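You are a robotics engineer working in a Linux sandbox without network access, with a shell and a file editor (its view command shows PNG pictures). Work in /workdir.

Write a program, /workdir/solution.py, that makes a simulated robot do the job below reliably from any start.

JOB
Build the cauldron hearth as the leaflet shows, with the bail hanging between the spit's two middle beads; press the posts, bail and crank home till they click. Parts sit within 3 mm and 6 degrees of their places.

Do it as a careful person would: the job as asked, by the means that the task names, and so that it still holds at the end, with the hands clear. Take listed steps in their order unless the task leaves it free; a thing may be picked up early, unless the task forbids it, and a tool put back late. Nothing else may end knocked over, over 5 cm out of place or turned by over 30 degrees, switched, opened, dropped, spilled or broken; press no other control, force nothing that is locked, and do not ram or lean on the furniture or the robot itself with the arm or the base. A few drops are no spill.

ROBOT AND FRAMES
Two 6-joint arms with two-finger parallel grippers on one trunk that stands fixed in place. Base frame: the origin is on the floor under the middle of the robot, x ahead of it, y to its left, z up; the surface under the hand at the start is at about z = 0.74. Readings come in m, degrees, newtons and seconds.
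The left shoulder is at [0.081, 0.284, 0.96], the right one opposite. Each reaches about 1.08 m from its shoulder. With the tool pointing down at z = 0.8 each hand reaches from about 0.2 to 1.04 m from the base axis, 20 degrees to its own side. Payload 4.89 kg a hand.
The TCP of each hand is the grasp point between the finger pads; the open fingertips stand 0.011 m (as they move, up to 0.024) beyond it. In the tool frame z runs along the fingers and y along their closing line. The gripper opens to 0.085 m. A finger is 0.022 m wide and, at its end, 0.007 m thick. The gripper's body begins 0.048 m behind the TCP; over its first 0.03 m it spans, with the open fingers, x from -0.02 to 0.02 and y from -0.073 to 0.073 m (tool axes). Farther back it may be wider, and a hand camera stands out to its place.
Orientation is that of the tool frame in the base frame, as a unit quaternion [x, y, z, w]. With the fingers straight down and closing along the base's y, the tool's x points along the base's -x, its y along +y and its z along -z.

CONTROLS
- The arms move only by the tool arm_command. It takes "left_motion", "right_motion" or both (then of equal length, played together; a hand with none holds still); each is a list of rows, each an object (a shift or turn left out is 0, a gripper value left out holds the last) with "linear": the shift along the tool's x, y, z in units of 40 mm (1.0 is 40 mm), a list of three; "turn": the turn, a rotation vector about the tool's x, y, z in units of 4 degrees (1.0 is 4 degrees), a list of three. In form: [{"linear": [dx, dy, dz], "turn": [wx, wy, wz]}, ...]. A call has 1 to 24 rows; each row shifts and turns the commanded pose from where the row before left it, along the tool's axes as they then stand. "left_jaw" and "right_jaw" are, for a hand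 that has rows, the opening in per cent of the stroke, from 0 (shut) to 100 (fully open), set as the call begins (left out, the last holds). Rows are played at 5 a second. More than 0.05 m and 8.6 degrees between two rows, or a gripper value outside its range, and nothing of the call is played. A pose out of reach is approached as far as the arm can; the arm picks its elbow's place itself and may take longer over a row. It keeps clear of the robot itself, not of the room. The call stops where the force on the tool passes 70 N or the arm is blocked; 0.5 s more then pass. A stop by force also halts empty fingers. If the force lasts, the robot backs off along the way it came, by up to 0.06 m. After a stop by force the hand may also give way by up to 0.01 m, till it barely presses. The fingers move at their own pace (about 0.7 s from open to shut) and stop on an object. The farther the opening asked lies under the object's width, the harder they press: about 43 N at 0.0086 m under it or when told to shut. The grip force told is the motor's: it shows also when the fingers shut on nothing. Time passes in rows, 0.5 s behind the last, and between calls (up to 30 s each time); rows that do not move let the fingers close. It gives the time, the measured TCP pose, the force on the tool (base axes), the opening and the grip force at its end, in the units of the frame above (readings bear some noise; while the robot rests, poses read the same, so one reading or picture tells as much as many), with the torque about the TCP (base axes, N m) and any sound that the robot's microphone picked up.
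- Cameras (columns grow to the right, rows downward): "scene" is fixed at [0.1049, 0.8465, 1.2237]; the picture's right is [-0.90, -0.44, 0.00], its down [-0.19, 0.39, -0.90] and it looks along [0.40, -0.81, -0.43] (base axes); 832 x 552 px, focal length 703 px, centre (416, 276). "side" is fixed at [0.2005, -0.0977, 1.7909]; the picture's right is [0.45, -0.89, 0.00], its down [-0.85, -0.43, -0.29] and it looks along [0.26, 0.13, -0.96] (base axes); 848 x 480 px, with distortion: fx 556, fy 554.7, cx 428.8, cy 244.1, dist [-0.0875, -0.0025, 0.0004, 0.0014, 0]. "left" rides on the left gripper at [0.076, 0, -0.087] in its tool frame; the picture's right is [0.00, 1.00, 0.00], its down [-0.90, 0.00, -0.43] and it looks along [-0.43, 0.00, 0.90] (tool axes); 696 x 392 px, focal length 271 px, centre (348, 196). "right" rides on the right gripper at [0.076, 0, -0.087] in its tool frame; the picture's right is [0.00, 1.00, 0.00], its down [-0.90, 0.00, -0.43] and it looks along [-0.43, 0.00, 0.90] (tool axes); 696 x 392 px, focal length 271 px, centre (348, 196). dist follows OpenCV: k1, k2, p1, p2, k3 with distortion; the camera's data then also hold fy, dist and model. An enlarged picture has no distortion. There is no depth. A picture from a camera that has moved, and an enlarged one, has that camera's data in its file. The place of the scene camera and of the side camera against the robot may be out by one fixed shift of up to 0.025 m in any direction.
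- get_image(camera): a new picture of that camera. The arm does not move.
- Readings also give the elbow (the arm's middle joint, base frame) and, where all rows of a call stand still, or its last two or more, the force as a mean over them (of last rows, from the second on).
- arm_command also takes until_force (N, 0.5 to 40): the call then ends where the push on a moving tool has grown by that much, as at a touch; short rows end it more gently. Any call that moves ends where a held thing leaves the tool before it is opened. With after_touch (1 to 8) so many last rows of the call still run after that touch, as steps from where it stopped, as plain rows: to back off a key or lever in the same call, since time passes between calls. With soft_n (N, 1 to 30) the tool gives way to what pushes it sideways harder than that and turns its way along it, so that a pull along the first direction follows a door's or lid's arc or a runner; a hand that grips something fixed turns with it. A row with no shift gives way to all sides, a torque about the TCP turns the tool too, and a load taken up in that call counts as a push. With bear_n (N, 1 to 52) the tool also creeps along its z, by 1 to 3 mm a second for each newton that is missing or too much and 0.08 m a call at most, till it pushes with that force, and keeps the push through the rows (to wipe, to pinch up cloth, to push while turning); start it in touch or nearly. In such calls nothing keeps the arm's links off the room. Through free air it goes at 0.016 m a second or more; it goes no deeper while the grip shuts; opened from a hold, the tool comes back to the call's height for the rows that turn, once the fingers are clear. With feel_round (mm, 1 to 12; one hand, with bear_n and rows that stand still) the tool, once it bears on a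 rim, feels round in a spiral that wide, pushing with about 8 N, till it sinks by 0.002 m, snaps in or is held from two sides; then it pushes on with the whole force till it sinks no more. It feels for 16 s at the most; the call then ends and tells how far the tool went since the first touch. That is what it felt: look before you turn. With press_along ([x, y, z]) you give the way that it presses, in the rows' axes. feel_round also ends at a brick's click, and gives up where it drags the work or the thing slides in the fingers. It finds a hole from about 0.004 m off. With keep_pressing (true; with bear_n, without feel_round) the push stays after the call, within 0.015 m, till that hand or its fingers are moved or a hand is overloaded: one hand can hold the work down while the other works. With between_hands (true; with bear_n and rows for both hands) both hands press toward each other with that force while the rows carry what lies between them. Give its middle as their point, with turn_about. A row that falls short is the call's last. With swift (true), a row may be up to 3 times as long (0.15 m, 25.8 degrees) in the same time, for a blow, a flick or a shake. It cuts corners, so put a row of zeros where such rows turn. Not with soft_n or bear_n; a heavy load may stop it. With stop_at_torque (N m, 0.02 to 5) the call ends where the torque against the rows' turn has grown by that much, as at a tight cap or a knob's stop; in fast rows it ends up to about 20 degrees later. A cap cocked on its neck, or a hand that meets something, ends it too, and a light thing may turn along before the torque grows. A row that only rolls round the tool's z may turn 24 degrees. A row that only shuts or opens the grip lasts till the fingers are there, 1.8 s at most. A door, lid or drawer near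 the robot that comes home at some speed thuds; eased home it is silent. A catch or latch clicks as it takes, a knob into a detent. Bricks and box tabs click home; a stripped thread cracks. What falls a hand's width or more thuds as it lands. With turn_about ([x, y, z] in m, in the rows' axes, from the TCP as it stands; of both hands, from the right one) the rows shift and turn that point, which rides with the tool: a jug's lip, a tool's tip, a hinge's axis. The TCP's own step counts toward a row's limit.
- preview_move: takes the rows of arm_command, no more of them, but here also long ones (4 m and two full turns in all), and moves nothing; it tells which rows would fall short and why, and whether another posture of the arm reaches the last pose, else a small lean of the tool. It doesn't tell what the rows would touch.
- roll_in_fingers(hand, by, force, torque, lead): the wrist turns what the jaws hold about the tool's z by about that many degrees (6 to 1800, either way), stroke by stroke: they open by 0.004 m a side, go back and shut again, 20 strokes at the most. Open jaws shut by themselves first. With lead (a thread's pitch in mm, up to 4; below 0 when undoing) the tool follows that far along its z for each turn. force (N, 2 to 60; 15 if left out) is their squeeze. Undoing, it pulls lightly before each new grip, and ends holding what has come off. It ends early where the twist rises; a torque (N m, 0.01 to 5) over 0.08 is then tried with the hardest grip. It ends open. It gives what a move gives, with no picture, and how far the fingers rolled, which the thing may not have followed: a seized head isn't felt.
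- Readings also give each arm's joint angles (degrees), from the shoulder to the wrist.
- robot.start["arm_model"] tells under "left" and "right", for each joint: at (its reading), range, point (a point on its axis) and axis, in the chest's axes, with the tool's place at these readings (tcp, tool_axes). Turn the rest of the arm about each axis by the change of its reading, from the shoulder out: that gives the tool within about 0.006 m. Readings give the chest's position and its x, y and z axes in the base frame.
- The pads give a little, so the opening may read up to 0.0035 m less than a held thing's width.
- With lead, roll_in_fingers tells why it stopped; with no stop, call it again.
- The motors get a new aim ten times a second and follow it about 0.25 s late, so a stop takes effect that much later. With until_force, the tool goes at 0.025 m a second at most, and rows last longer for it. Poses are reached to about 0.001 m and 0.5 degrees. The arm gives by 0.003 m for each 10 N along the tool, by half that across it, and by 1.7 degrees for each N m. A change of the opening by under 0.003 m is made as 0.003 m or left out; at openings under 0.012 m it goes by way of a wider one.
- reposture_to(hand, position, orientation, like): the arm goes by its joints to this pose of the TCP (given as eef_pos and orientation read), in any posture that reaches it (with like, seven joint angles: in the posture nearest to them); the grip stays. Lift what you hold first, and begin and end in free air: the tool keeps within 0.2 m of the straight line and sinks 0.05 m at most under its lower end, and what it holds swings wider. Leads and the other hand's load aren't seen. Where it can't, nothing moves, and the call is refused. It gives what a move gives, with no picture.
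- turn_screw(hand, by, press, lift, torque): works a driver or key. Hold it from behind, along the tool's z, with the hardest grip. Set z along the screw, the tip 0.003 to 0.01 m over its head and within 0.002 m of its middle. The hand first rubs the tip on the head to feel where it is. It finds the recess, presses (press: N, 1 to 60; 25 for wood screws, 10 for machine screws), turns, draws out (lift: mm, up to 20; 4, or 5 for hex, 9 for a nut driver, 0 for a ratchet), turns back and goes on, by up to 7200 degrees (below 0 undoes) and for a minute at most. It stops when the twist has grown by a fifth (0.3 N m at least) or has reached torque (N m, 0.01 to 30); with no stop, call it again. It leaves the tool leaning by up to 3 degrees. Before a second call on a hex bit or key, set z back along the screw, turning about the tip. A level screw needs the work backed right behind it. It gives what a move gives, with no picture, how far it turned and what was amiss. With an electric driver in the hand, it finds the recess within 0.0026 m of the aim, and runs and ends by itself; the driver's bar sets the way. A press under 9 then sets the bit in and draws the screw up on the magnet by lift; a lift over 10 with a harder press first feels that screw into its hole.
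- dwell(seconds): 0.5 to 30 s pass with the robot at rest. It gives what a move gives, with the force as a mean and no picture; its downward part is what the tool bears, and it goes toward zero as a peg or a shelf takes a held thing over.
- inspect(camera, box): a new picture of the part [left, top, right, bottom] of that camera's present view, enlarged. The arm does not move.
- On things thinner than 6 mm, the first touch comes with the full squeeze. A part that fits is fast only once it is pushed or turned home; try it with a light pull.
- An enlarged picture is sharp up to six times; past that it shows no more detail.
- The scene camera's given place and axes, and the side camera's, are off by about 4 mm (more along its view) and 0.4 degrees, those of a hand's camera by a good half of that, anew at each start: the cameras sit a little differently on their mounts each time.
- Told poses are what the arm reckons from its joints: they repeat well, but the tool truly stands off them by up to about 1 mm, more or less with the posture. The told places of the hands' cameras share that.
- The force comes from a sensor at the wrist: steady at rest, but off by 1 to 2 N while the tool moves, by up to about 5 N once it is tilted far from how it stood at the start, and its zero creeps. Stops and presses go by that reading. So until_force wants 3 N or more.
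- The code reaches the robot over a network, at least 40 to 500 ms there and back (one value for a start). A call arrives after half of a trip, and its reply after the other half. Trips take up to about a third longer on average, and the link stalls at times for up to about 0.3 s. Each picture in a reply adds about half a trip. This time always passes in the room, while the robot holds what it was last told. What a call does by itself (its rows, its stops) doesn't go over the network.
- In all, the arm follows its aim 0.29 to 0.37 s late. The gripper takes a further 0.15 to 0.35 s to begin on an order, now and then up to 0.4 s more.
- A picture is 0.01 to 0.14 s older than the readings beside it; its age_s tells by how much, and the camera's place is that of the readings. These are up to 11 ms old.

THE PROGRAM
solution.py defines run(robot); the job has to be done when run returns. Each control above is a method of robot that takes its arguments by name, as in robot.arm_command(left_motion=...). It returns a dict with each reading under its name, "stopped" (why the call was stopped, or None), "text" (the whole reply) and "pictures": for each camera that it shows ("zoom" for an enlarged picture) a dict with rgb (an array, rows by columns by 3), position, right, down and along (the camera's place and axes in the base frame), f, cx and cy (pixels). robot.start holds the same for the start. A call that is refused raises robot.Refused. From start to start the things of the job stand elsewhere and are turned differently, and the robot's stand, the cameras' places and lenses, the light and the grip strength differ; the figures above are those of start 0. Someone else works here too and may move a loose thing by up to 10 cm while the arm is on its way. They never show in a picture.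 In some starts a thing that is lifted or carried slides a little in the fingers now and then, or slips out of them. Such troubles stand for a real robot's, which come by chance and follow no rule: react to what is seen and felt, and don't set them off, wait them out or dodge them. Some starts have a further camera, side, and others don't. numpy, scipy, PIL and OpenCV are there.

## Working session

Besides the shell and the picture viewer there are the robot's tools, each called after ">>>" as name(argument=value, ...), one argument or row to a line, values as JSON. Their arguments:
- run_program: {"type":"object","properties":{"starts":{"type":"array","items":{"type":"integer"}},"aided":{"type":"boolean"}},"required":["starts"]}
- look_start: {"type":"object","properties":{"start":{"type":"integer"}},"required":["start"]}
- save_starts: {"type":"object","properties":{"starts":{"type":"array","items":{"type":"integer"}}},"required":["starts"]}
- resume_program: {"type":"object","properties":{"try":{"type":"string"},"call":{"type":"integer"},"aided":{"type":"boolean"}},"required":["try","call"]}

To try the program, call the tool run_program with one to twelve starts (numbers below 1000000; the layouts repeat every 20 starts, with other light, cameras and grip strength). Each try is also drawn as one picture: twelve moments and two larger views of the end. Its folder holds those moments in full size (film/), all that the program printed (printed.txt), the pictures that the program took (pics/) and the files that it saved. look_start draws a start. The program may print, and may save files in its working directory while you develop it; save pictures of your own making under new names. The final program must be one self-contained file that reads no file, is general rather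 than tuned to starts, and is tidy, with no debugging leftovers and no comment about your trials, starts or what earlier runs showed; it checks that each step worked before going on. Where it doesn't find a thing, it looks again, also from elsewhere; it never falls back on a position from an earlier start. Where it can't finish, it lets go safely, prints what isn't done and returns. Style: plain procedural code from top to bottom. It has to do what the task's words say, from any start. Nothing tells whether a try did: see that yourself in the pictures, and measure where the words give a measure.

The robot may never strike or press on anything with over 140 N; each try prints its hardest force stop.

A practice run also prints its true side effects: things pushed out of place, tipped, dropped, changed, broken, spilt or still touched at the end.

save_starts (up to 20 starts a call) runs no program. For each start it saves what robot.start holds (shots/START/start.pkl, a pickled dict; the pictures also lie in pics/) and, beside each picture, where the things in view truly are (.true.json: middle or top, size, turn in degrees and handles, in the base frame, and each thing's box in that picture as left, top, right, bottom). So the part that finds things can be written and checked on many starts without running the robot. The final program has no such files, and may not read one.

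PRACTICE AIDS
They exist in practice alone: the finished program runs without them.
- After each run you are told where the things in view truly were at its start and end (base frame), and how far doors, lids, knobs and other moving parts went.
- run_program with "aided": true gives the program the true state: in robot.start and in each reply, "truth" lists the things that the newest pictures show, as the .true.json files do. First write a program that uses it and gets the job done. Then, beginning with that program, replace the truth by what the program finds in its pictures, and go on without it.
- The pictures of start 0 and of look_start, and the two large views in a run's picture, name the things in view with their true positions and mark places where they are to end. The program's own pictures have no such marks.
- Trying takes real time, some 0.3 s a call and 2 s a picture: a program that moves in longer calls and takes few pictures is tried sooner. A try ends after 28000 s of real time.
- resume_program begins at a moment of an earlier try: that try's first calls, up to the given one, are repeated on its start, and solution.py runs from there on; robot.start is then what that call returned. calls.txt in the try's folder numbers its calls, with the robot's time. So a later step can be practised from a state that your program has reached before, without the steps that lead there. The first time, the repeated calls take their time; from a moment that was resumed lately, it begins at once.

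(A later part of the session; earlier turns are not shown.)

```bash
cd /workdir/dev; cat src/45_find.py
```

```text
# ---------------------------------------------------------------- finding things

# Against the mat: log(red / green), log(blue / green) and log(brightness), as (middle, spread).
COLOURS = dict(mat=((0, 0, -0.1), (0.025, 0.025, 0.4)), table=((0.23, -0.23, 0), (0.04, 0.05, 0.4)),
               white=((0.07, -0.02, 0.1), (0.025, 0.06, 0.6)), grey=((0.062, 0.015, 0), (0.025, 0.03, 0.45)),
               slate=((0.035, 0.04, -0.5), (0.03, 0.03, 0.3)), black=((0.06, 0.05, -1.5), (0.06, 0.06, 0.6)),
               ember=((0.8, -0.36, -0.4), (0.12, 0.2, 0.5)), orange=((0.66, -0.8, -0.35), (0.09, 0.18, 0.5)),
               straw=((0.24, -0.63, -0.45), (0.08, 0.16, 0.4)), brown=((0.3, -0.22, -1.1), (0.09, 0.1, 0.35)),
               green=((-0.49, -0.9, 0), (0.15, 0.35, 0.5)), red=((0.9, -0.06, -0.8), (0.25, 0.12, 0.45)),
               brass=((0.19, -0.44, -0.3), (0.07, 0.11, 0.6)), wire=((0.04, -0.03, -0.6), (0.15, 0.15, 0.25)),
               steel=((0.07, 0.01, 0.1), (0.032, 0.045, 1.0)), bark=((0.27, -0.15, -0.75), (0.09, 0.1, 0.5)))
PALE = ('white', 'grey', 'steel')
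WORKSPACE = np.array([[0.15, -0.65], [1.05, 0.65]])
ROOM = {}
THINGS = []


def tint(view):
    level = np.log(cv2.GaussianBlur(view['rgb'].astype(np.float32), (0, 0), 1.0) + 4)
    return np.dstack([level[..., 0] - level[..., 1], level[..., 2] - level[..., 1], level[..., 1]])


def colour_cast(views):
    """The mat's hue as a camera shows it: the one that is common together with the table's."""
    hues = np.concatenate([tint(view)[::4, ::4, :2].reshape(-1, 2) for view in views])
    counts = cv2.GaussianBlur(np.histogram2d(*hues.T, bins=200, range=[(-1, 1)] * 2)[0], (0, 0), 1.5)
    both = counts * np.roll(counts, np.round(np.multiply(COLOURS['table'][0][:2], -100)).astype(int), (0, 1))
    return (np.array(np.unravel_index(both.argmax(), both.shape)) - 99.5) / 100


def likeness(view, colour):
    """How much each pixel has this colour, from 0 to 1, and whether nothing is in front of it."""
    values = tint(view) - np.float32([*view['camera']['cast'], 0])
    values[view['rgb'].min(2) > 235, :2] = COLOURS['steel'][0][:2]
    plain = np.minimum(*[np.linalg.norm(values[..., :2] - COLOURS[c][0][:2], axis=2) for c in ('mat', 'table')]) < 0.04
    if colour == 'wire':
        values[..., 2] -= cv2.morphologyEx(values[..., 2], cv2.MORPH_CLOSE, np.ones((int(view['f'] / 40),) * 2))
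    else:
        values[..., 2] -= np.median(values[..., 2][plain] if plain.any() else values[..., 2])
    middle, spread = np.float32(COLOURS[colour])
    clear = np.pad(np.ones(np.subtract(plain.shape, 2), np.float32), 1)
    for form, T in view['screens']:
        pixels, depth = project(view, apply(T, form['points']))
        for face in form['faces'][(depth[form['faces']] > 0.01).all(1)]:
            cv2.fillConvexPoly(clear, np.round(pixels[face]).astype(np.int32), 0)
    clear = cv2.erode(clear, np.ones((int(view['f'] / 90) | 1,) * 2))
    return np.dstack([np.exp(-0.5 * (((values - middle) / spread) ** 2).sum(2)) * clear, clear])


def ground(points):
    """The height of the table, the mat or the base under each point."""
    height = np.full(np.shape(points)[:-1], ROOM['table'])
    for name in ('mat', 'base'):
        if name in ROOM:
            local, half = apply(inv(ROOM[name]['pose']), points), KINDS[name]['form']['points'].max(0)
            height[(abs(local[..., :2]) < half[:2]).all(-1)] = ROOM[name]['pose'][2, 3]
    return height


def resting(entry, up):
    """The pose of a kind that lies with this direction up, over the origin of a floor."""
    T = inv(frame([0, 0, 0], up, X if abs(unit(up)[0]) < 0.9 else Z))
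    return shift(*-apply(T, entry['centre'])[:2], entry['lift'] - apply(T, entry['cloud'])[:, 2].min()) @ T


def laid(entry, T):
    """T as a thing would lie there: on its nearest side, and tipped if it reaches over an edge."""
    ups = list(unit(entry['rests']))
    if entry['symmetry'] not in (1, 2):
        ups = [turn(Z, heading(T[2, :3]))[:3, :3] @ up for up in ups]
    elif entry['symmetry'] == 2:
        ups += [up * [-1, -1, 1] for up in ups]
    centre = apply(T, entry['centre'])

    def set_down(pose, tip):
        pose = shift(centre) @ tip @ shift(-apply(pose, entry['centre'])) @ pose
        points = apply(pose, entry['cloud'])
        return shift(0, 0, entry['lift'] + (ground(points) - points[:, 2]).max()) @ pose

    def height(pose):
        return apply(pose, entry['centre'])[2]

    now = T[:3, :3] @ min(ups, key=lambda up: angle(up, T[2, :3]))
    T = set_down(T, turn(np.cross(now, Z), angle(now, Z)))
    tips = [turn(bearing(heading(ROOM['mat']['pose'][:3, 0]) + a), 3) for a in range(0, 360, 45)]
    for _ in range(0 if 'holder' in entry else 13):
        tipped = min((set_down(T, tip) for tip in tips), key=height)
        if height(tipped) > height(T) - 0.03 * MM:
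            break
        T = tipped
    return T


def ways_round(entry, up, step):
    """The turns about the vertical that look different for a kind that lies with this direction up."""
    full = 360 if angle(up, Z) % 180 > 1 else 360 / entry['symmetry'] if entry['symmetry'] else 1
    return [turn(Z, degrees) for degrees in np.arange(0, full, step)]


def plan_grid(low, high, cell):
    return np.stack(np.meshgrid(*[np.arange(a, b, cell) for a, b in zip(low, high)], [0.0], indexing='ij'), -1)[:, :, 0]


def agreement(views, images, points):
    """From 0 to 1, how well all the views that see each point show the images' colour there."""
    seen = np.array([sample(image, project(view, points)[0]) for view, image in zip(views, images)])
    logs = np.log(seen[..., 0] + 0.1) * seen[..., 1]
    return np.exp((logs.sum(0) + 0.1 * np.log(0.1)) / (seen[..., 1].sum(0) + 0.1)) - 0.1


def patch(views, colour, z):
    """The points of the largest patch of this colour at this height."""
    grid = plan_grid(*WORKSPACE, 3 * MM) + z * Z
    lit = (agreement(views, [likeness(view, colour) for view in views], grid) > 0.3).astype(np.uint8)
    lit = cv2.morphologyEx(cv2.morphologyEx(lit, cv2.MORPH_CLOSE, np.ones((3, 3))), cv2.MORPH_OPEN, np.ones((5, 5)))
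    labels = cv2.connectedComponents(lit)[1]
    return grid[labels == np.bincount(labels[labels > 0], minlength=1).argmax()]


def squared_up(points):
    """The pose in the middle of the tightest rectangle round level points, its x axis away from the robot."""
    middle, _, degrees = cv2.minAreaRect(np.float32(points[:, :2]))
    return shift(*middle, points[0, 2]) @ turn(Z, (degrees + 45) % 90 - 45)


def colour_peaks(entry, rests, views, count):
    """The likeliest poses of this kind, by where its colour shows in the pictures."""
    cell = 2.5 * MM
    grid = plan_grid(*WORKSPACE, cell)
    grid[..., 2] = ground(grid)
    images = [likeness(view, entry['colour']) for view in views]
    layers = {}

    def values(points, cells):
        steps = np.round(points / [cell, cell, 2 * cell]).astype(int)
        for k in set(steps[:, 2]) - set(layers):
            layers[k] = np.pad(agreement(views, images, grid + 2 * cell * k * Z), 60)
        return np.array([layers[k][cells[0] + i + 60, cells[1] + j + 60] for i, j, k in steps])

    support = sum(agreement(views, [likeness(view, colour) for view in views], grid) for colour in ('mat', 'table', 'slate'))
    support = cv2.morphologyEx(np.uint8(support > 0.3), cv2.MORPH_CLOSE, np.ones((29, 29)))
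    peaks = []
    for up in rests:
        rest = resting(entry, up)
        core, points = apply(rest, entry['core']), apply(rest, entry['cloud'])
        span = np.linalg.norm(points[:, :2], axis=1).max()
        ways = np.array([bearing(a) for a in range(0, 360, 15)])
        halo = points[(points @ ways.T).argmax(0)] + 3 * cell * ways
        halo[:, 2] = np.median(core[:, 2])
        lit = values(core[::6] * Z, np.indices(support.shape)).max(0) > 0.15
        cells = np.nonzero(cv2.dilate(np.uint8(lit), np.ones((int(min(span, 0.02) * 2 / cell) | 1,) * 2)) & support)
        turns = ways_round(entry, up, min(20, np.degrees(1.5 * cell / span)))
        scores = np.array([values(apply(T, core), cells).mean(0) - np.sort(values(apply(T, halo), cells), 0)[-4:].mean(0)
                           for T in turns])
        best, places = scores.max(0), grid[cells]
        for _ in range(count if len(best) else 0):
            k = best.argmax()
            if best[k] > 0.11:
                peaks.append((best[k], shift(places[k]) @ turns[scores[:, k].argmax()] @ rest))
            best[np.linalg.norm(places - places[k], axis=1) < 0.02] = 0
    return sorted(peaks, key=lambda peak: -peak[0])


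def leaning_peaks(entry, views, taken):
    """The likeliest poses of a thing that leans or lies on others, by where its colour shows away from the taken points."""
    cell, chance, core = 3 * MM, np.random.default_rng(len(views)), entry['core'] - entry['centre']
    images = [likeness(view, entry['colour']) for view in views]
    mat = cloud_of(ROOM['mat'])[:, :2]
    grid = plan_grid(mat.min(0), mat.max(0), cell)[:, :, None] + (ROOM['table'] + np.arange(0, 0.17, cell)[:, None]) * Z
    volume = np.dstack([agreement(views, images, grid[:, :, k]) for k in range(grid.shape[2])])
    volume *= (grid[..., 2] > ground(grid)) & (apply(inv(ROOM['leaflet']['pose']), grid)[..., 0] < -10 * MM)
    volume[volume > 0.1] *= taken.query(grid[volume > 0.1], distance_upper_bound=2.5 * MM)[0] > 1
    volume, lit = np.pad(volume, 1), grid[volume > max(0.2, 0.5 * volume.max())]
    if not len(lit):
        return []
    # Each first guess puts two points of the thing on two lit cells that are as far apart.
    pairs, spans = chance.choice(core, (2, 400000)), chance.choice(lit, (2, 400000))
    misfit = abs(np.linalg.norm(pairs[1] - pairs[0], axis=1) - np.linalg.norm(spans[1] - spans[0], axis=1))
    pairs, spans = pairs[:, misfit.argsort()[:30000]], spans[:, misfit.argsort()[:30000]]
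    turns = random_turns(spans[1] - spans[0], chance) * random_turns(pairs[1] - pairs[0], chance).inv()
    places = spans[0] - turns.apply(pairs[0])
    for spread in (0.005, 0.003, 0.002, 0.001, 0.001):
        cells = np.round((core @ turns.inv().as_matrix() + (places - grid[0, 0, 0])[:, None]) / cell).astype(int) + 1
        scores = volume[tuple(np.clip(cells, 0, np.array(volume.shape) - 1).T)].mean(0)
        left, kept = scores.copy(), []
        for _ in range(24):
            kept.append(left.argmax())
            apart = np.linalg.norm(places - places[kept[-1]], axis=1)
            left[apart < 0.015] *= 0.96
            left[(apart < 0.015) & ((turns * turns[kept[-1]].inv()).magnitude() < 0.5)] = 0
        peaks = [(scores[k], nudged(shift(places[k]), np.r_[0, 0, 0, turns[k].as_rotvec()]) @ shift(-entry['centre'])) for k in kept]
        jolts = chance.normal(0, spread, (400 * len(kept), 6)) * (np.arange(400 * len(kept)) >= len(kept))[:, None]
        turns = Rotation.from_rotvec(jolts[:, 3:] / entry['radius']) * turns[kept * 400]
        places = places[kept * 400] + jolts[:, :3]
    return [peak for peak in peaks if peak[0] > 0.11]


def random_turns(directions, chance):
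    """Turns that bring the z axis into each of these directions, and are otherwise left to chance."""
    z = unit(directions + chance.normal(0, 0.1 * MM, directions.shape))
    y = unit(np.cross(z, chance.normal(size=z.shape)))
    return Rotation.from_matrix(np.stack([np.cross(y, z), y, z], -1))


def middle_of(thing):
    return apply(thing['pose'], thing['kind']['middle'])


def cloud_of(*things):
    return np.concatenate([apply(thing['pose'], thing['kind']['cloud']) for thing in things])


def beside(things, *excepted):
    return [thing for thing in things if not any(thing is t for t in excepted)]


def family(thing):
    """A thing with all that is fitted to it."""
    return [thing] + [t for part in THINGS if part['on'] is thing for t in family(part)]


def move_thing(thing, T):
    change = T @ inv(thing['pose'])
    for member in family(thing):
        member['pose'] = change @ member['pose']


def solids_of(things):
    return [(thing['kind']['form'], thing['pose']) for thing in things]


def joined(things):
    """One shape for several things, in the frame of the first."""
    first = things[0]['kind']['form']
    pieces = [placed((form['points'], form['faces']), inv(things[0]['pose']) @ T) for form, T in solids_of(things)]
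    return dict(shape(pieces, crease=40), lines=first['lines']) if len(things) > 1 else first


def best_views(point, views):
    """The pictures that show a point in most detail."""
    views = [view for view in views if in_picture(view, project(view, point)[0], 10)]
    return sorted(views, key=lambda view: project(view, point)[1] / view['f'])[:4]


def colour_share(entry, T, views):
    """How much of a thing at T has its colour in the pictures, of what they show of it."""
    seen = [sample(likeness(view, entry['colour']), project(view, apply(T, entry['core']))[0][None]).mean((0, 1))
            for view in best_views(apply(T, entry['middle']), views)]
    coloured, shown = np.mean(seen or [(0.0, 1.0)], axis=0)
    return coloured / max(shown, 0.3)


def examine(entry, T, views, twins=True):
    """Fits a thing that rests near T to the pictures that show it best, and gives its score and its pose."""
    near = best_views(apply(T, entry['middle']), views) if entry['radius'] < 0.09 else views
    for reach, tilt, rise in ((10, 2, 1), (4, 4, 2), (1.5, 1, 1)):
        T = laid(entry, T)
        if reach < 2 and np.ptp(ground(apply(T, entry['cloud']))) == 0:
            tilt, rise = 0.2, 0.05
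        item = body(entry['form'], T, [4, 4, rise], [tilt, tilt, 20], shift(apply(T, entry['middle'])))
        fit(near, [item], reach * MM)
        T = item['pose']
    toppled = angle(entry['rests'][0], T[2, :3]) > 40 and entry['symmetry'] != 1 and len(entry['rests']) > 1
    trials = [(item['score'] - 0.12 * toppled, T)]
    for twin in entry['twins'] if twins else ():
        score, U = examine(entry, T @ twin, views, False)
        trials.append((score - 0.015, U))
    return max(trials, key=lambda trial: trial[0])


def examine_leaning(entry, T, views, without=()):
    """Fits a thing that leans or lies on others near T, and gives its score and its pose."""
    near = best_views(apply(T, entry['middle']), views) if entry['radius'] < 0.05 else views
    for reach in (6, 4, 1.5):
        item = body(entry['form'], T, reach, 2.5 * reach, shift(apply(T, entry['middle'])))
        fit(near, [item], reach * MM)
        T = item['pose']
    points = apply(T, entry['cloud'])
    sunk = points[:, 2].min() < ROOM['table'] or np.median(points[:, 2] - ground(points)) < 0
    gap = cKDTree(np.r_[obstacles(without).data, cloud_of(ROOM['base'])]).query(points)[0].min()
    return item['score'] - 0.14 - 0.3 * (sunk or gap > 4 * MM and entry is not KINDS['full cauldron']), T


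def find(entry, count, views, toppled):
    """The poses of up to count things of this kind, other than those whose places are known."""
    rests = entry['rests'] if toppled or entry['symmetry'] == 1 else entry['rests'][:1]
    taken = cKDTree(cloud_of(*THINGS))

    def vacant(T):
        return np.median(taken.query(apply(T, entry['core']))[0]) > 4 * MM

    def rated(peaks, examination):
        trials = [(min(1, score / 0.2), *examination(entry, T, views)) for score, T in peaks if vacant(T)]
        return [(colour * edges, T) for colour, edges, T in trials if vacant(T)]

    trials, poses = rated(colour_peaks(entry, rests, views, 9), examine), []
    if toppled and 'holder' not in entry and sum(score > 0.68 for score, _ in trials) < count:
        similar = [t for t in THINGS if t['kind']['colour'] in (PALE if entry['colour'] in PALE else [entry['colour']])]
        views = [dict(view, screens=view['screens'] + solids_of(similar)) for view in views]
        trials += rated(leaning_peaks(entry, views, taken), examine_leaning)
    for score, T in sorted(trials, key=lambda trial: -trial[0]):
        apart = all(length(apply(T, entry['centre']) - apply(U, entry['centre'])) > 0.018 for U in poses)
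        if score > 0.4 and apart and len(poses) < count:
            poses.append(T)
    return poses


def refit(thing, views):
    """Fits a loose thing anew, trying the other ways that it can lie too. False if it isn't there."""
    entry = thing['kind']
    trials = [examine(entry, thing['pose'], views, entry['symmetry'] > 0)]
    if trials[0][0] < 0.72 and 'holder' not in entry:
        trials.append(examine_leaning(entry, thing['pose'], views, family(thing)))
        if max(score for score, _ in trials) < 0.68 and colour_share(entry, trials[0][1], views) > 0.1:
            place = shift(apply(trials[0][1], entry['centre']))
            trials += [examine(entry, place @ spin @ resting(entry, up), views)
                       for up in entry['rests'] for spin in ways_round(entry, up, 30)]
    score, T = max(trials, key=lambda trial: trial[0])
    share = colour_share(entry, T, views)
    there = share > 0.15 and score + 0.4 * min(share, 0.5) > 0.52
    log('refit', thing['name'], round(score, 2), round(share, 2), 'moved', (apply(T, entry['centre']) - apply(thing['pose'], entry['centre'])) / MM, 'tilt', round(angle(T[:3, 2], Z), 1), len(trials), 'LEANS' * (len(trials) > 1 and T is trials[1][1]))
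    snap('refit_' + thing['name'], views if len(views) < 4 else [], [dict(form=entry['form'], pose=T)])
    if there:
        move_thing(thing, T)
    return there
```

```bash
cd /workdir/dev; cat src/70_survey.py src/90_main.py
```

```text
# ---------------------------------------------------------------- looking round

KIT = {'light': 1, 'pumpkin': 2, 'plug': 1, 'cauldron': 1, 'spit': 1, 'broom': 1, 'post': 2, 'bail': 1, 'big gear': 1,
       'crank': 1, 'headstone': 1, 'little gear': 1, 'stone': 5}
NOWHERE = shift(0, 0, 5)


def lost():
    return [thing for thing in THINGS if thing['pose'][2, 3] > 2 and not thing['on']]


def screen(views, *excepted):
    """The views with the things that show in them added to their screens."""
    def shown(view):
        return [t for t in beside(THINGS, *excepted) if in_picture(view, project(view, cloud_of(t)[::9])[0]).any()]

    return [dict(view, screens=view['screens'] + solids_of(shown(view) + [ROOM['leaflet']])) for view in views]


def scan(hand, offset):
    """Pictures of the hand's half of the table from high above."""
    views, (rows, columns) = [], CAMERAS[hand['name']]['first']['rgb'].shape[:2]
    height = HIGH + 0.05 * bool(hand['load'])
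    for x, y in ((0.68, 0.36), (0.51, 0.36), (0.34, 0.36), (0.34, 0.12), (0.51, 0.12), (0.68, 0.12)):
        sweep(hand, between(hand['pose'], shift(x + offset, (y + offset) * hand['side'], height) @ DOWN))
        views.append(enlarged(hand['name'], [0.19 * columns, 0, 0.81 * columns, 0.62 * rows]))
    sweep(hand, between(hand['pose'], parking(hand)))
    return views


def correct(views):
    """Takes over what a fit found for the camera of these views."""
    views[0]['camera']['correction'] = inv(views[0]['told']) @ views[0]['pose']


def finger_view(hand):
    """A picture of the open fingers, which tell where the hand's camera truly sits."""
    view = look(hand['name'], apply(hand['pose'], [[0, 0.05, 0], [0, -0.05, 0], [0, 0, -0.02]]))
    form, trials = fingers(hand['width']), []
    for offset in (np.indices((4, 4, 4)).reshape(3, -1).T - 1.5) * [2.5, 2.5, 4]:
        trial = dict(view, pose=view['pose'] @ at(*offset), screens=[])
        item = body(form, hand['pose'], 0.05, 0.02, only_in=trial)
        fit([trial], [item], 3 * MM, [([trial], 3, 0.05)])
        trials.append((trial, item))
    view, item = max(trials, key=lambda trial: trial[1]['score'])
    log('fingers', hand['name'], round(item['score'], 2), (inv(view['told']) @ view['pose'])[:3, 3] / MM)
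    correct([view])
    return view, item


def square_on(name, T, views):
    """Fits something that lies level near T. Gives whether it is there."""
    item = body(KINDS[name]['form'], T, [10, 10, 2], [0.05, 0.05, 3])
    fit(views, [item], 12 * MM)
    ROOM.setdefault(name, dict(name=name, kind=KINDS[name], pose=T, on=None))
    if item['score'] > 0.4 or name != 'base':
        move_thing(ROOM[name], item['pose'])
    return item['score'] > 0.4


def find_base(views):
    points = patch(views, 'slate', ROOM['table'] + 22 * MM)
    return len(points) > 1000 and square_on('base', squared_up(points), views)


def furnish(views):
    """Finds the mat, the leaflet and the base, roughly."""
    mat, paper = patch(views, 'mat', ROOM['table'] + 6 * MM), patch(views, 'white', ROOM['table'] + 10 * MM)
    if min(len(mat), len(paper)) < 1000:
        return False
    T = squared_up(mat)
    T = T @ shift(apply(inv(T), mat)[:, 0].min() + KINDS['mat']['form']['points'][:, 0].max(), 0, 0)
    paper = apply(inv(T), paper)
    square_on('leaflet', T @ shift(np.percentile(paper[:, 0], 0.5), (paper[:, 1].min() + paper[:, 1].max()) / 2, 0), views)
    square_on('mat', T, views)
    return find_base(views)


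def calibrate(hand, views, finger):
    """Corrects the hand's camera from its pictures of the fingers and of the base, two of them taken sideways."""
    base = ROOM['base']
    for spin in (75, -75):
        T = raised(base['pose'], 0.99) @ turn(Z, spin) @ at(-20, 0) @ DOWN
        if route(hand, T, hand['width']):
            travel(hand, T)
            views = views + [look(hand['name'], cloud_of(base))]
    park(hand)
    item = body(KINDS['base']['form'], base['pose'], 4, [0.05, 0.05, 2])
    views = views + [finger[0]]
    fit(views, [item, finger[1]], 3 * MM, [(views, 2, 0.3)])
    correct(views)
    return item['pose']


def calibrate_scene():
    """Corrects the scene camera from its picture of the base and of what stands round it."""
    base = ROOM['base']
    near = [thing for thing in THINGS if length(middle_of(thing) - middle_of(base)) < 0.2]
    view = look('scene', cloud_of(base, *near), 0.03)
    trials = []
    for i, j in np.ndindex(5, 5):
        trial, item = dict(view, pose=view['pose'] @ at(12 * i - 24, 12 * j - 24)), body(KINDS['base']['form'], base['pose'], 0.02, 0.01)
        fit([trial], [item], 10 * MM, [([trial], 12, 0.2)])
        trials.append((item['score'], trial))
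    view = max(trials, key=lambda trial: trial[0])[1]
    items = [body(KINDS['base']['form'], base['pose'], 0.02, 0.01)] + [body(form, T, 0.7, 0.5) for form, T in solids_of(near)]
    fit([view], items, 4 * MM, [([view], 10, 0.4)])
    correct([view])
    return items[0]['score']


def find_lost(views, toppled):
    """Looks in these pictures for the things whose place is not known."""
    views = screen(views, *THINGS)
    for entry in {id(thing['kind']): thing['kind'] for thing in lost()}.values():
        wanted = [thing for thing in lost() if thing['kind'] is entry]
        for thing, T in zip(wanted, find(entry, len(wanted), views, toppled)):
            log('found', thing['name'], T[:3, 3], round(angle(T[:3, 2], Z))) if toppled else None
            move_thing(thing, T)
            if 'holder' in entry:
                ROOM['holders'].append(apply(T, entry['holder']))


def survey():
    """Calibrates the cameras and finds the base and all parts of the kit."""
    ROOM.update(table=0.74, holders=[])
    THINGS[:] = [dict(name=name, kind=KINDS[name], pose=NOWHERE, on=None) for name in KIT for _ in range(KIT[name])]
    hands, views, calibrated = list(HANDS.values()), [[], []], False
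    finger = [finger_view(hand) for hand in hands]
    for hand in hands:
        sweep(hand, between(hand['pose'], raised(hand['pose'], HIGH)) + between(raised(hand['pose'], HIGH), parking(hand)))
    for offset in (0, 0.04, -0.03, 0.08):
        for hand, own in zip(hands, views):
            own += scan(hand, offset)
            CAMERAS[hand['name']]['cast'] = colour_cast(own)
        if not calibrated and furnish(sum(views, [])):
            poses = [calibrate(*details) for details in zip(hands, views, finger)]
            ROOM['base']['pose'], calibrated = nudged(poses[0], twist_between(*poses) / 2), True
            level = ROOM['base']['pose'][2, 3] - 16 * MM
            ROOM['mat']['pose'], ROOM['table'] = raised(ROOM['mat']['pose'], level), level - 6 * MM
        if calibrated:
            find_lost(sum(views, []), offset != 0)
            if not lost():
                return calibrate_scene()
    raise Trouble('not to be seen: ' + ', '.join(thing['name'] for thing in lost()))


def still_sits(thing, views):
    """Whether a part that was put in place is still there. Only those that can be knocked off, and are in sight, are looked for."""
    core, item = apply(thing['pose'], thing['kind']['core']), body(thing['kind']['form'], thing['pose'], 1.5, 2)
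    views = screen(views, thing) if thing['name'] in ('stone', 'pumpkin', 'broom', 'headstone') else []
    near = best_views(middle_of(thing), [view for view in views if hidden(view, core, view['screens']).mean() < 0.2])
    if not near:
        return True
    fit(near, [item], 2 * MM)
    log('still', thing['name'], np.round(item['scores'], 2), round(colour_share(thing['kind'], thing['pose'], near), 2))
    return max(item['scores'], default=1) + colour_share(thing['kind'], thing['pose'], near) > 0.7


def look_round():
    """Checks that the base and all things are where they were, and finds those that are not."""
    base, views = ROOM['base'], STATE.pop('close views', [])
    for offset in (0.02, 0.06, -0.02):
        fresh = scan(HANDS['left'], offset) + scan(HANDS['right'], offset)
        views += fresh
        level = base['pose'][2, 3]
        if offset == 0.02:
            if not square_on('base', base['pose'], fresh) and not find_base(fresh):
                raise Trouble('the base is not to be seen')
            move_thing(base, raised(base['pose'], level))
            for thing in beside(THINGS, *lost(), *carried(HANDS['left']), *carried(HANDS['right'])):
                if not (still_sits(thing, fresh) if thing['on'] else refit(thing, views)):
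                    thing.update(kind=thing['kind'].get('bare', thing['kind']), on=None)
                    move_thing(thing, NOWHERE)
        find_lost(views, True)
        if not lost():
            return
    raise Trouble('not to be seen: ' + ', '.join(thing['name'] for thing in lost()))


# ---------------------------------------------------------------- the job

TRIES = 6


def get_clear(hand, keep):
    """Takes a hand out of the way. What it still holds is kept or else put down on the mat."""
    play(hand, [hand['aim']])
    thing = hand['load']
    if thing and slipped(hand):
        for part in family(thing):
            part['on'] = None
        thing['kind'], hand['load'] = hand['origin'][0], None
        move_thing(thing, hand['origin'][1])
    elif thing and thing['on']:
        hand['load'] = None
    if not hand['load']:
        set_jaw(hand, min(STROKE, loosened(hand['width'])))
    if hand['pose'][2, 3] < HIGH - 0.04:
        sweep(hand, line(hand, shift(0.04 * (Z if hand['load'] else way_out(hand['aim']))) @ hand['aim'], 0.008))
    if hand['load'] and not keep:
        check_load(hand)
        set_aside(hand)
    park(hand)


def attempt(step, *details):
    """Does a step. After a mishap it clears the hands, looks where everything is and tries again."""
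    mishap = None
    for tries in range(TRIES):
        try:
            if mishap:
                print(f'Trying again, as {mishap}.')
                for hand in HANDS.values():
                    get_clear(hand, tries < 3 and (isinstance(mishap, Moved) or len(carried(hand)) > 1))
                look_round()
            return step(*details)
        except Trouble as trouble:
            log('TROUBLE', trouble, [l.split(', in ')[1] for l in traceback.format_exc().split('\n') if ', in ' in l and 'File' in l])
            mishap = trouble
    raise mishap


def leaflet():
    """The steps in the leaflet's order: what each is called, the function that does it and its arguments."""
    base, cauldron = ROOM['base'], named('cauldron')
    seats = [('light', base, at(0, 0, -5), 5)]
    seats += [('stone', base, at(*peg), 7) for peg in PEGS['stone']]
    seats += [('headstone', base, at(48, -72) @ turn(Z, 90), 9.5)]
    seats += [(name, base, at(*peg), 7) for name in ('broom', 'pumpkin') for peg in PEGS[name]]
    seats += [('post', base, at(0, y), 9.5, True) for y in (72, -72)]
    seats += [('plug', cauldron, PLUG_SEAT, 35.5), ('bail', cauldron, BAIL_SEAT, 6.5, True)]
    places = [('big gear', 76), ('little gear', 87), ('crank', 98, True)]
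    return ([(seat[0], fit_in, *seat) for seat in seats] + [('spit with the cauldron', hang, named('spit'), cauldron)]
            + [(place[0], slide_on, *place) for place in places])


def undone(steps, parts):
    """The numbers of the steps whose part is not in its place."""
    return [k for k in range(len(steps)) if not any(part['on'] and part.get('step') == k for part in parts)]


def look_over():
    for hand in HANDS.values():
        get_clear(hand, False)
    look_round()


def build(steps, parts):
    """Does the steps in their order, then looks the hearth over and makes good what has come off meanwhile."""
    for _ in range(len(steps) + TRIES):
        number = undone(steps, parts)[0]
        log('STEP', steps[number][0])
        attempt(*steps[number][1:])['step'] = number
        checkpoint(f's{number + 1}')
        if not undone(steps, parts):
            attempt(look_over)
        if not undone(steps, parts):
            return
    raise Trouble('parts keep coming off')


def run(robot):
    robot = Counted(robot)  # DEV
    connect(robot)
    steps, parts = [('the whole hearth',)], []
    try:
        survey()
        steps, parts = leaflet(), list(THINGS)
        checkpoint('survey')
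        build(steps, parts)
        print('The hearth is built.')
    except Trouble as trouble:
        print(f'Stopped, as {trouble}. Not done: {", ".join(steps[k][0] for k in undone(steps, parts)) or "the last check"}.')
    for hand in HANDS.values() if 'base' in ROOM else ():
        try:
            get_clear(hand, False)
        except Trouble as trouble:
            print(f'The {hand["name"]} hand is not clear, as {trouble}.')
```

```bash
cd /workdir/dev; cat src/80_steps.py
```

```text
# ---------------------------------------------------------------- taking a thing and putting it down

LUMPS = ('stone', 'pumpkin')
GEARS = ('big gear', 'little gear')
# Tilts in degrees from which these fall back upright.
TIPPING = {'light': (24, 44), 'stone': (20, 38), 'pumpkin': (18, 34), 'plug': (18, 34),
           'big gear': (30, 56, 73), 'little gear': (30, 52, 63)}


def step_aside(hand):
    """Moves the empty hand a little, for a picture from another side. False if there is no room."""
    boxes, around = hand_boxes(hand['width'], 0), obstacles()
    for up, aside in ((15, 45), (15, -45), (50, 45), (50, -45), (60, 0)):
        T = at(0, 0, up) @ hand['pose'] @ at(0, aside)
        if joints_for(hand, T) is not None and all(min(clearance(P, boxes, around)) > 0.01 for P in line(hand, T)):
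            sweep(hand, line(hand, T, 0.03))
            return True
    return False


def two_views(hand, thing):
    """Close pictures of a thing from where the hand is and from a little aside."""
    views = [look(hand['name'], cloud_of(thing), 0.012)]
    return views + [look(hand['name'], cloud_of(thing), 0.012)] if step_aside(hand) else views


def free_places(thing, up, rise=6 * MM):
    """Poses of a thing with this direction up, a little over the spots where the mat has most room."""
    grid = apply(ROOM['mat']['pose'], plan_grid((-0.21, -0.31), (0.04, 0.32), 0.02).reshape(-1, 3))
    taken = np.r_[obstacles(family(thing)).data, cloud_of(ROOM['base'])]
    room = np.minimum(cKDTree(taken[:, :2]).query(grid[:, :2])[0] - thing['kind']['radius'], 0.07)
    worth = room - 0.06 * np.linalg.norm((grid - middle_of(thing))[:, :2], axis=1)
    rest, places = resting(thing['kind'].get('bare', thing['kind']), up), []
    for _ in range(3):
        spot = grid[worth.argmax()]
        outward = heading((spot - middle_of(ROOM['base'])) * Y) - heading(rest[:3, 2])
        ways = range(-30, 31, 15) if 80 < angle(up, Z) < 160 else range(0, 360, 30)
        places += [shift(spot + rise * Z) @ turn(Z, outward + a) @ rest for a in ways]
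        worth[np.linalg.norm(grid - spot, axis=1) < 0.1] -= 0.1
    return places


def ready(thing):
    """Whether a thing can be taken as it lies. Those whose tilt doesn't show in the fingers have to stand level."""
    return thing['name'] not in LUMPS + GEARS or angle(thing['pose'][:3, 2], Z) < 4


def plan_for(thing, goals, hands):
    """A grip that reaches one of the goals or, failing that, one that puts the thing down in a handier way."""
    plan, pose, entry = ready(thing) and plan_grip(thing, goals, hands), thing['pose'], thing['kind'].get('bare', thing['kind'])
    free = [hand for hand in HANDS.values() if not hand['load']]
    ups = [entry['rests'][0], *(turn(Y, a)[:3, :3] @ Z for a in TIPPING.get(thing['name'], ())), *entry['rests'][1:]]

    def handy(place):
        move_thing(thing, laid(entry, place))
        direct = ready(thing) and plan_grip(thing, goals, hands, np.inf)
        move_thing(thing, pose)
        return direct

    for up in () if plan else ups:
        places = free_places(thing, up)
        if not plan and plan_grip(thing, places, free, np.inf):
            places = [place for place in places if handy(place)]
            plan = places and plan_grip(thing, places, free)
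    for up in sorted(ups, key=lambda up: abs(angle(up, Z) - angle(pose[2, :3], Z)) < 20):
        plan = plan or plan_grip(thing, free_places(thing, up), free)
    if not plan:
        raise Trouble(f'there is no grip for the {thing["name"]}')
    return plan


def approach(thing, plan):
    """Brings the open hand to where it can go straight in to this grip."""
    T = plan['pose']
    tips = apply(T, [0, 0, fingertip(plan['width'])])
    height = max(0.045, cloud_of(*family(thing))[:, 2].max() - tips[2] + 0.025)
    park(other(plan['hand']))
    travel(plan['hand'], shift(way_out(T) * height) @ T, loosened(plan['width'] + 4 * MM))


def reach_in(hand, T, width, pinch):
    """Goes straight in to a grip, and feels for the floor if the fingertips have to be close to it. False if blocked.

    pinch: the fingers come in nearly shut and stay on the floor, for a wire that lies flat.
    """
    near = shift(8 * MM * way_out(T)) @ T
    if touch(hand, near, 8, 5 * MM):
        return False
    sweep(hand, [near], width + 3.5 * MM if pinch else None)
    if touch(hand, T, 8, 3 * MM):
        return False
    check_place(hand, T)
    if clearance(T, hand_boxes(width, 0)[:1], obstacles())[1] < 1.4 * MM:
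        touch(hand, at(0, 0, -5) @ T, 3, MM)
        log('floor', tw(T, hand['pose']), hand['force'])
        if not pinch:
            sweep(hand, [at(0, 0, 0.4) @ hand['aim'] @ shift(0, 0, fingertip(hand['width']) - fingertip(width))])
    return True


def grip(thing, plan):
    """Goes in to a grip, shuts the fingers and lifts. False if the fingers do not come round the thing."""
    hand, T, above = plan['hand'], plan['pose'], plan['hand']['aim']
    log('grip', thing['name'], hand['name'], 'cost', round(plan['cost'], 2), 'tilt', round(angle(T[:3, 2], -Z)), T[:3, 3], 'in part', plan['tool'][:3, 2], plan['width'])
    pinch = thing['name'] == 'bail' and plan['width'] > 0.01
    if reach_in(hand, T, plan['width'], pinch):
        set_jaw(hand, plan['width'] - 3 * MM if pinch else 0)
        log('closed', hand['width'], hand['squeeze'], hand['force'], twist_between(T, hand['pose'])[:3] / MM)
        if abs(hand['width'] - plan['width']) < min(2 * MM + MM * pinch, 0.4 * plan['width']) and hand['squeeze'] > 3:
            offset = shift((inv(hand['pose']) @ T)[:3, 3] * [1, 0, 1])
            hand.update(load=thing, grip=offset @ inv(plan['tool']), gripping=hand['width'], sag=0.03,
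                        origin=(thing['kind'], T @ inv(plan['tool'])))
            thing.update(kind=thing['kind'].get('bare', thing['kind']), on=None)
            carry(hand, way_off(hand))
            return True
        set_jaw(hand, loosened(plan['width'] + 4 * MM))
    log('MISSED', thing['name'])
    sweep(hand, line(hand, above))
    return False


def take(thing, goals, hands):
    """Grips a thing so that it can be put at one of the goals, and lifts it. Gives the hand that holds it."""
    misses = 0
    for _ in range(7):
        for hand in hands:
            if hand['load'] is thing:
                return hand
        plan = plan_for(thing, goals, hands)
        hand, direct = plan['hand'], plan['goals'] is goals
        approach(thing, plan)
        views = [] if thing['on'] else two_views(hand, thing)
        if views and not refit(thing, screen(views, *family(thing))):
            STATE['close views'] = views
            raise Trouble(f'the {thing["name"]} is not where it was')
        plan = (ready(thing) or not direct) and plan_grip(thing, plan['goals'], [hand])
        if plan:
            approach(thing, plan)
            if not grip(thing, plan):
                misses += 1
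            elif not direct:
                put_down(hand, plan['goals'])
        if misses > 1:
            break
    raise Trouble(f'the {thing["name"]} cannot be gripped')


def carry(hand, poses):
    sweep(hand, poses)
    check_load(hand)


def slipped(hand):
    return hand['width'] < 0.5 * hand['gripping'] or hand['squeeze'] < 3


def check_load(hand):
    move_thing(hand['load'], hand['pose'] @ hand['grip'])
    if slipped(hand):
        raise Trouble(f'the {hand["load"]["name"]} has slipped out')


def choose(hand, poses):
    """The number of the pose at which the load is best let go."""
    k = best_goal(hand, poses, hand['grip'], hand['width'], obstacles(carried(hand)), 3)[1]
    if k is None:
        raise Trouble(f'the {hand["load"]["name"]} is not held in a way that lets it be put in its place')
    return k


def let_go(hand, host, pose, away):
    move_thing(hand['load'], pose)
    hand['load']['on'], hand['load'] = host, None
    set_jaw(hand, loosened(hand['gripping']))
    sweep(hand, line(hand, shift(away) @ hand['aim']))


def put_down(hand, places):
    place = places[choose(hand, places)]
    T = place @ inv(hand['grip'])
    log('put down', hand['load']['name'], place[:3, 3], 'tilt', round(angle(place[:3, 2], Z)), 'tool', round(angle(T[:3, 2], -Z)))
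    travel(hand, at(0, 0, 18) @ T)
    room = clearance(T, hand_boxes(hand['width'], 0), obstacles())[1]
    touch(hand, shift(-min(room, 0.02) * Z) @ T, 3, 3 * MM)
    log('  let go at', tw(T, hand['pose']), round(room / MM, 1))
    check_load(hand)
    for part in carried(hand):
        part['on'] = None
    let_go(hand, None, laid(hand['load']['kind'], place), 0.04 * way_out(T))


def set_aside(hand):
    """Puts the load down on the mat, in a way that it can lie or else just as it is held."""
    thing = hand['load']
    drop = cloud_of(thing)[:, 2].min() - cloud_of(*carried(hand))[:, 2].min()
    for up, rise in [(up, 0.004) for up in thing['kind']['rests']] + [(thing['pose'][2, :3], 0.015)]:
        places = free_places(thing, up, drop + rise)
        if best_goal(hand, places, hand['grip'], hand['width'], obstacles(carried(hand)))[1] is not None:
            break
    put_down(hand, places)


# ---------------------------------------------------------------- bringing a thing to its place

def compare(views, thing, slack, hosts, tag, changes=()):
    """Fits a thing and its hosts to a picture from the scene camera, which comes first, and to those from a hand.

    changes: shifts and turns of the thing to try unless it fits very well.
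    Gives the thing's pose, or None if it is not there, and the first host's.
    """
    views = screen(views, thing, *hosts)
    form, host = joined(hosts), hosts[0]
    trials = []

    def best_with(guesses, reach, handicap=0.02):
        for part_pose, host_pose in guesses:
            part = body(thing['kind']['form'], part_pose, *slack)
            seat, pair = body(form, host_pose, [2, 2, 0.8], [0.4, 0.4, 3]), views[1:] + [dict(views[0])]
            fit(pair, [part, seat], reach * MM, [(pair[-1:], 1.5, 0.02)])
            trials.append((merit(part) + merit(seat) - handicap, part, seat, pair))
        return max(trials, key=lambda trial: trial[0])[1:]

    part, seat, pair = best_with([(thing['pose'], host['pose'])], 4, 0)
    if min(seat['scores'], default=0) < 0.75:
        part, seat, pair = best_with([(part['pose'], host['pose'])], 1.5, 0)
    if min(part['score'], seat['score']) < 0.6:
        part, seat, pair = best_with([(thing['pose'], host['pose'])], 10)
    if min(part['scores'], default=0) < 0.8:
        seat = max((trial[2] for trial in trials), key=merit)
        part, seat, pair = best_with([(thing['pose'] @ change, seat['pose']) for change in changes], 4, 0.04)
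    if host['kind']['symmetry']:
        part, seat, pair = best_with([(part['pose'], host['pose'] @ twin) for twin in host['kind']['twins']], 4)
    if thing['kind']['symmetry']:
        part, seat, pair = best_with([(part['pose'] @ twin, seat['pose']) for twin in thing['kind']['twins']], 3)
    snap(tag + thing['name'], pair, [part, seat])
    log(tag, thing['name'], np.round(part['scores'], 2), np.round(seat['scores'], 2), 'part', tw(thing['pose'], part['pose']), 'host', tw(host['pose'], seat['pose']), [t[1] is part for t in trials].index(True), len(trials))
    if max(seat['scores'], default=0) < (0.5 if len(hosts) == 1 else 0.3):
        raise Moved(f'the {host["name"]} is not where it was')
    move_thing(host, nudged(host['pose'], twist_between(host['pose'], seat['pose']) * [1, 1, 0, 0, 0, 1]))
    there = max(part['scores'], default=0) > (0.4 if thing['name'] in GEARS else 0.5)
    return part['pose'] if there else None, seat['pose']


def measure(hand, hosts, points):
    """Finds how the load sits in the fingers and where its hosts are, as this hand reckons. Gives the first one's pose."""
    check_load(hand)
    thing = hand['load']
    pads = hand['pose'] @ shift(0, 0, fingertip(hand['width']) - 6 * MM)
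    lump, gear = thing['name'] in LUMPS, thing['name'] in GEARS
    slack = ([0.05, 0.05, 4], 0.05) if lump else ([2, 2, 0.05], 0.1, thing['pose']) if gear else ([2, 0.4, 2], [2, 6, 3], pads)
    ups = [thing['pose'][2, :3], hand['origin'][1][2, :3]]
    changes = [shift(-up * slide) for up in ups[:1 + (angle(*ups) > 30)]
               for slide in MM * np.array([4, 9, 15, 22, 30, 40]) if slide < thing['kind']['radius']]
    pivot = inv(thing['pose']) @ pads
    changes += [pivot @ turn(Y, a) @ inv(pivot) for a in (8, -8, 16, -16) if not lump and not gear]
    points = np.r_[cloud_of(thing), points]
    views = [look('scene', points), look(hand['name'], points)]
    if hand['width'] < 8 * MM:
        half, tip = hand['width'] / 2 / MM + 1, fingertip(hand['width']) / MM
        dark_gap = shape([block((-11, 11), (-half, half), (tip - 62, tip - 1))]), hand['pose']
        views = [dict(view, screens=view['screens'] + [dark_gap]) for view in views]
    part, seat = compare(views, thing, slack, hosts, 'measure_', changes)
    if part is None or abs(hand['width'] - hand['gripping']) > 2.5 * MM:
        hand['sag'] = 0.07
        raise Trouble(f'the {thing["name"]} is not to be made out in the fingers')
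    if not lump or part[2, 3] < thing['pose'][2, 3] - 2.5 * MM:
        hand['grip'] = inv(hand['pose']) @ part
    return seat


def round_about(T):
    return apply(T, MM * np.array(ring(30, 0)))


def line_up(hand, hosts, goal, lead):
    """Brings the load to its goal (a pose in the first host's frame) shifted by lead. Gives the tool's pose for the goal."""
    back = shift(unit(lead) * [0.016, 0.016, 0.03])
    travel(hand, back @ shift(lead) @ hosts[0]['pose'] @ goal @ inv(hand['grip']))
    for k in range(5):
        T = measure(hand, hosts, round_about(hosts[0]['pose'] @ goal)) @ goal @ inv(hand['grip'])
        error = length(twist_between(hand['aim'], shift(lead) @ T)[:3])
        if error > 3 * MM and touch(hand, shift(lead) @ T, 6, 4 * MM):
            log('touched early', tw(T, hand['pose']))
            carry(hand, line(hand, back @ hand['aim']))
            continue
        settle(hand, shift(lead) @ T)
        if k > 0 and error < 1.2 * MM or k > 2:
            return T
    raise Trouble(f'the {hand["load"]["name"]} cannot be lined up with its seat')


def misplacement(hand, thing, hosts, changes=()):
    """By how much a thing is off the pose that it should have on its hosts (a twist), or None if it is not near that."""
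    goal, points = inv(hosts[0]['pose']) @ thing['pose'], np.r_[cloud_of(thing), round_about(thing['pose'])]
    views = [look('scene', points), look(hand['name'], points)]
    part, seat = compare(views, thing, (3, 5), hosts, 'sits_', changes)
    if (part is None or length((part - seat @ goal)[:3, 3]) > 1.5 * MM) and step_aside(hand):
        part, seat = compare(views + [look(hand['name'], points)], thing, (3, 5), hosts, 'sits_', changes)
    log('SITS', thing['name'], None if part is None else tw(seat @ goal, part))
    return None if part is None else twist_between(seat @ goal, part)


def short_of(hand, T, out):
    return (hand['pose'] - T)[:3, 3] @ out


def press_down(hand, thing, newtons):
    """Presses on the top of a thing with the shut fingers."""
    top = apply(thing['pose'], [0, 0, thing['kind']['cloud'][:, 2].max()]) + fingertip(0) * Z
    poses = [frame(top, -Z, side * thing['pose'][:3, 0]) for side in (1, -1)]
    k = best_of(hand, [(T, 0.045 * Z) for T in poses], hand_boxes(0, 0), obstacles(family(thing)))[1]
    if k is not None:
        travel(hand, at(0, 0, 45) @ poses[k], 0)
        touch(hand, at(0, 0, -8) @ poses[k])
        bear(hand, newtons)
        log('pressed', newtons, tw(poses[k], hand['pose']), hand['force'])
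        sweep(hand, line(hand, at(0, 0, 45) @ poses[k]))


def work_in(hand, T, depth, degrees):
    """Leans the load off the rim of its seat, slides its low corner against the seat's wall and rights it there."""
    foot = T @ hand['grip'] @ shift(0, 0, hand['load']['kind']['cloud'][:, 2].min() + depth)
    way = (foot @ turn(Z, degrees))[:3, 0]

    def leaning(offset, lean, rise=0.0):
        tilt = shift(foot[:3, 3]) @ turn(np.cross(Z, way), lean) @ shift(-foot[:3, 3])
        return shift(way * offset * MM + rise * MM * Z) @ tilt @ shift(depth * Z) @ T

    sweep(hand, line(hand, at(0, 0, 2) @ hand['aim']) + [leaning(-1.3, 4, 2.5)])
    touch(hand, leaning(-1.3, 4, -3), 4, MM)
    log('  leaned', tw(T, hand['pose']))
    path = [leaning(x, 4) for x in np.linspace(-1.3, 2.2, 10)] + [leaning(x, a) for x, a in np.linspace((2.2, 4), (0, 0), 9)]
    bear(hand, 5, [shift((hand['aim'] - path[0])[2, 3] * Z) @ P for P in path])


def insert(hand, host, goal, depth, click):
    """Lowers the load into its seat, which is so deep, and pushes till it clicks or is down. False if it doesn't go in."""
    for degrees in (0, 180, 45, 225) if hand['load']['name'] in LUMPS else (45, 225, 135, 315):
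        T = line_up(hand, [host], goal, (depth + 3 * MM) * Z)
        STATE['clicked'] = False
        touch(hand, at(0, 0, -3) @ T)
        log('in', tw(T, hand['pose']), hand['force'])
        check_load(hand)
        if short_of(hand, T, Z) > depth - 2.5 * MM and host is ROOM['base']:
            work_in(hand, T, depth, degrees)
            log('worked', tw(T, hand['pose']), hand['force'], DEV['text'])
        if short_of(hand, T, Z) < depth - 2.5 * MM or STATE['clicked']:
            for newtons in (10, 15, 20):
                if not (STATE['clicked'] if click else short_of(hand, T, Z) < MM):
                    bear(hand, newtons)
                    log('bear', newtons, tw(T, hand['pose']), hand['force'], DEV['text'])
            return True
        carry(hand, line(hand, at(0, 0, 8) @ hand['aim']))
    return False


def nearest_loose(name, point):
    """The thing of this name that a hand holds already, or else the loose one that is nearest to the point."""
    held = [hand['load'] for hand in HANDS.values() if hand['load'] and hand['load']['name'] == name]
    loose = [thing for thing in THINGS if thing['name'] == name and not thing['on']]
    return min(held or loose, key=lambda thing: length(middle_of(thing) - point))


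def fit_in(name, host, goal, depth, click=False):
    """Puts a part down into its seat on the host, so many mm deep, and sees that it sits there."""
    thing = nearest_loose(name, (host['pose'] @ goal)[:3, 3])
    goals = [goal @ spin for spin in alike(name)]
    hand = take(thing, [host['pose'] @ goal for goal in goals], list(HANDS.values()))
    goal = goals[choose(hand, [host['pose'] @ goal for goal in goals])]
    if not insert(hand, host, goal, depth * MM, click):
        raise Trouble(f'the {name} does not go in')
    let_go(hand, host, host['pose'] @ goal, 0.045 * Z)
    for force in (30, 50, 50, None):
        error = misplacement(hand, thing, [host])
        if error is not None and length(error[:3]) < 1.8 * MM and (STATE['clicked'] or not click or force is None):
            return thing
        if not (force and (name == 'plug' if error is None else length(error[:2]) < 4 * MM)):
            break
        press_down(hand, thing, force)
    thing['on'] = None
    raise Trouble(f'the {name} does not sit in its place')
```

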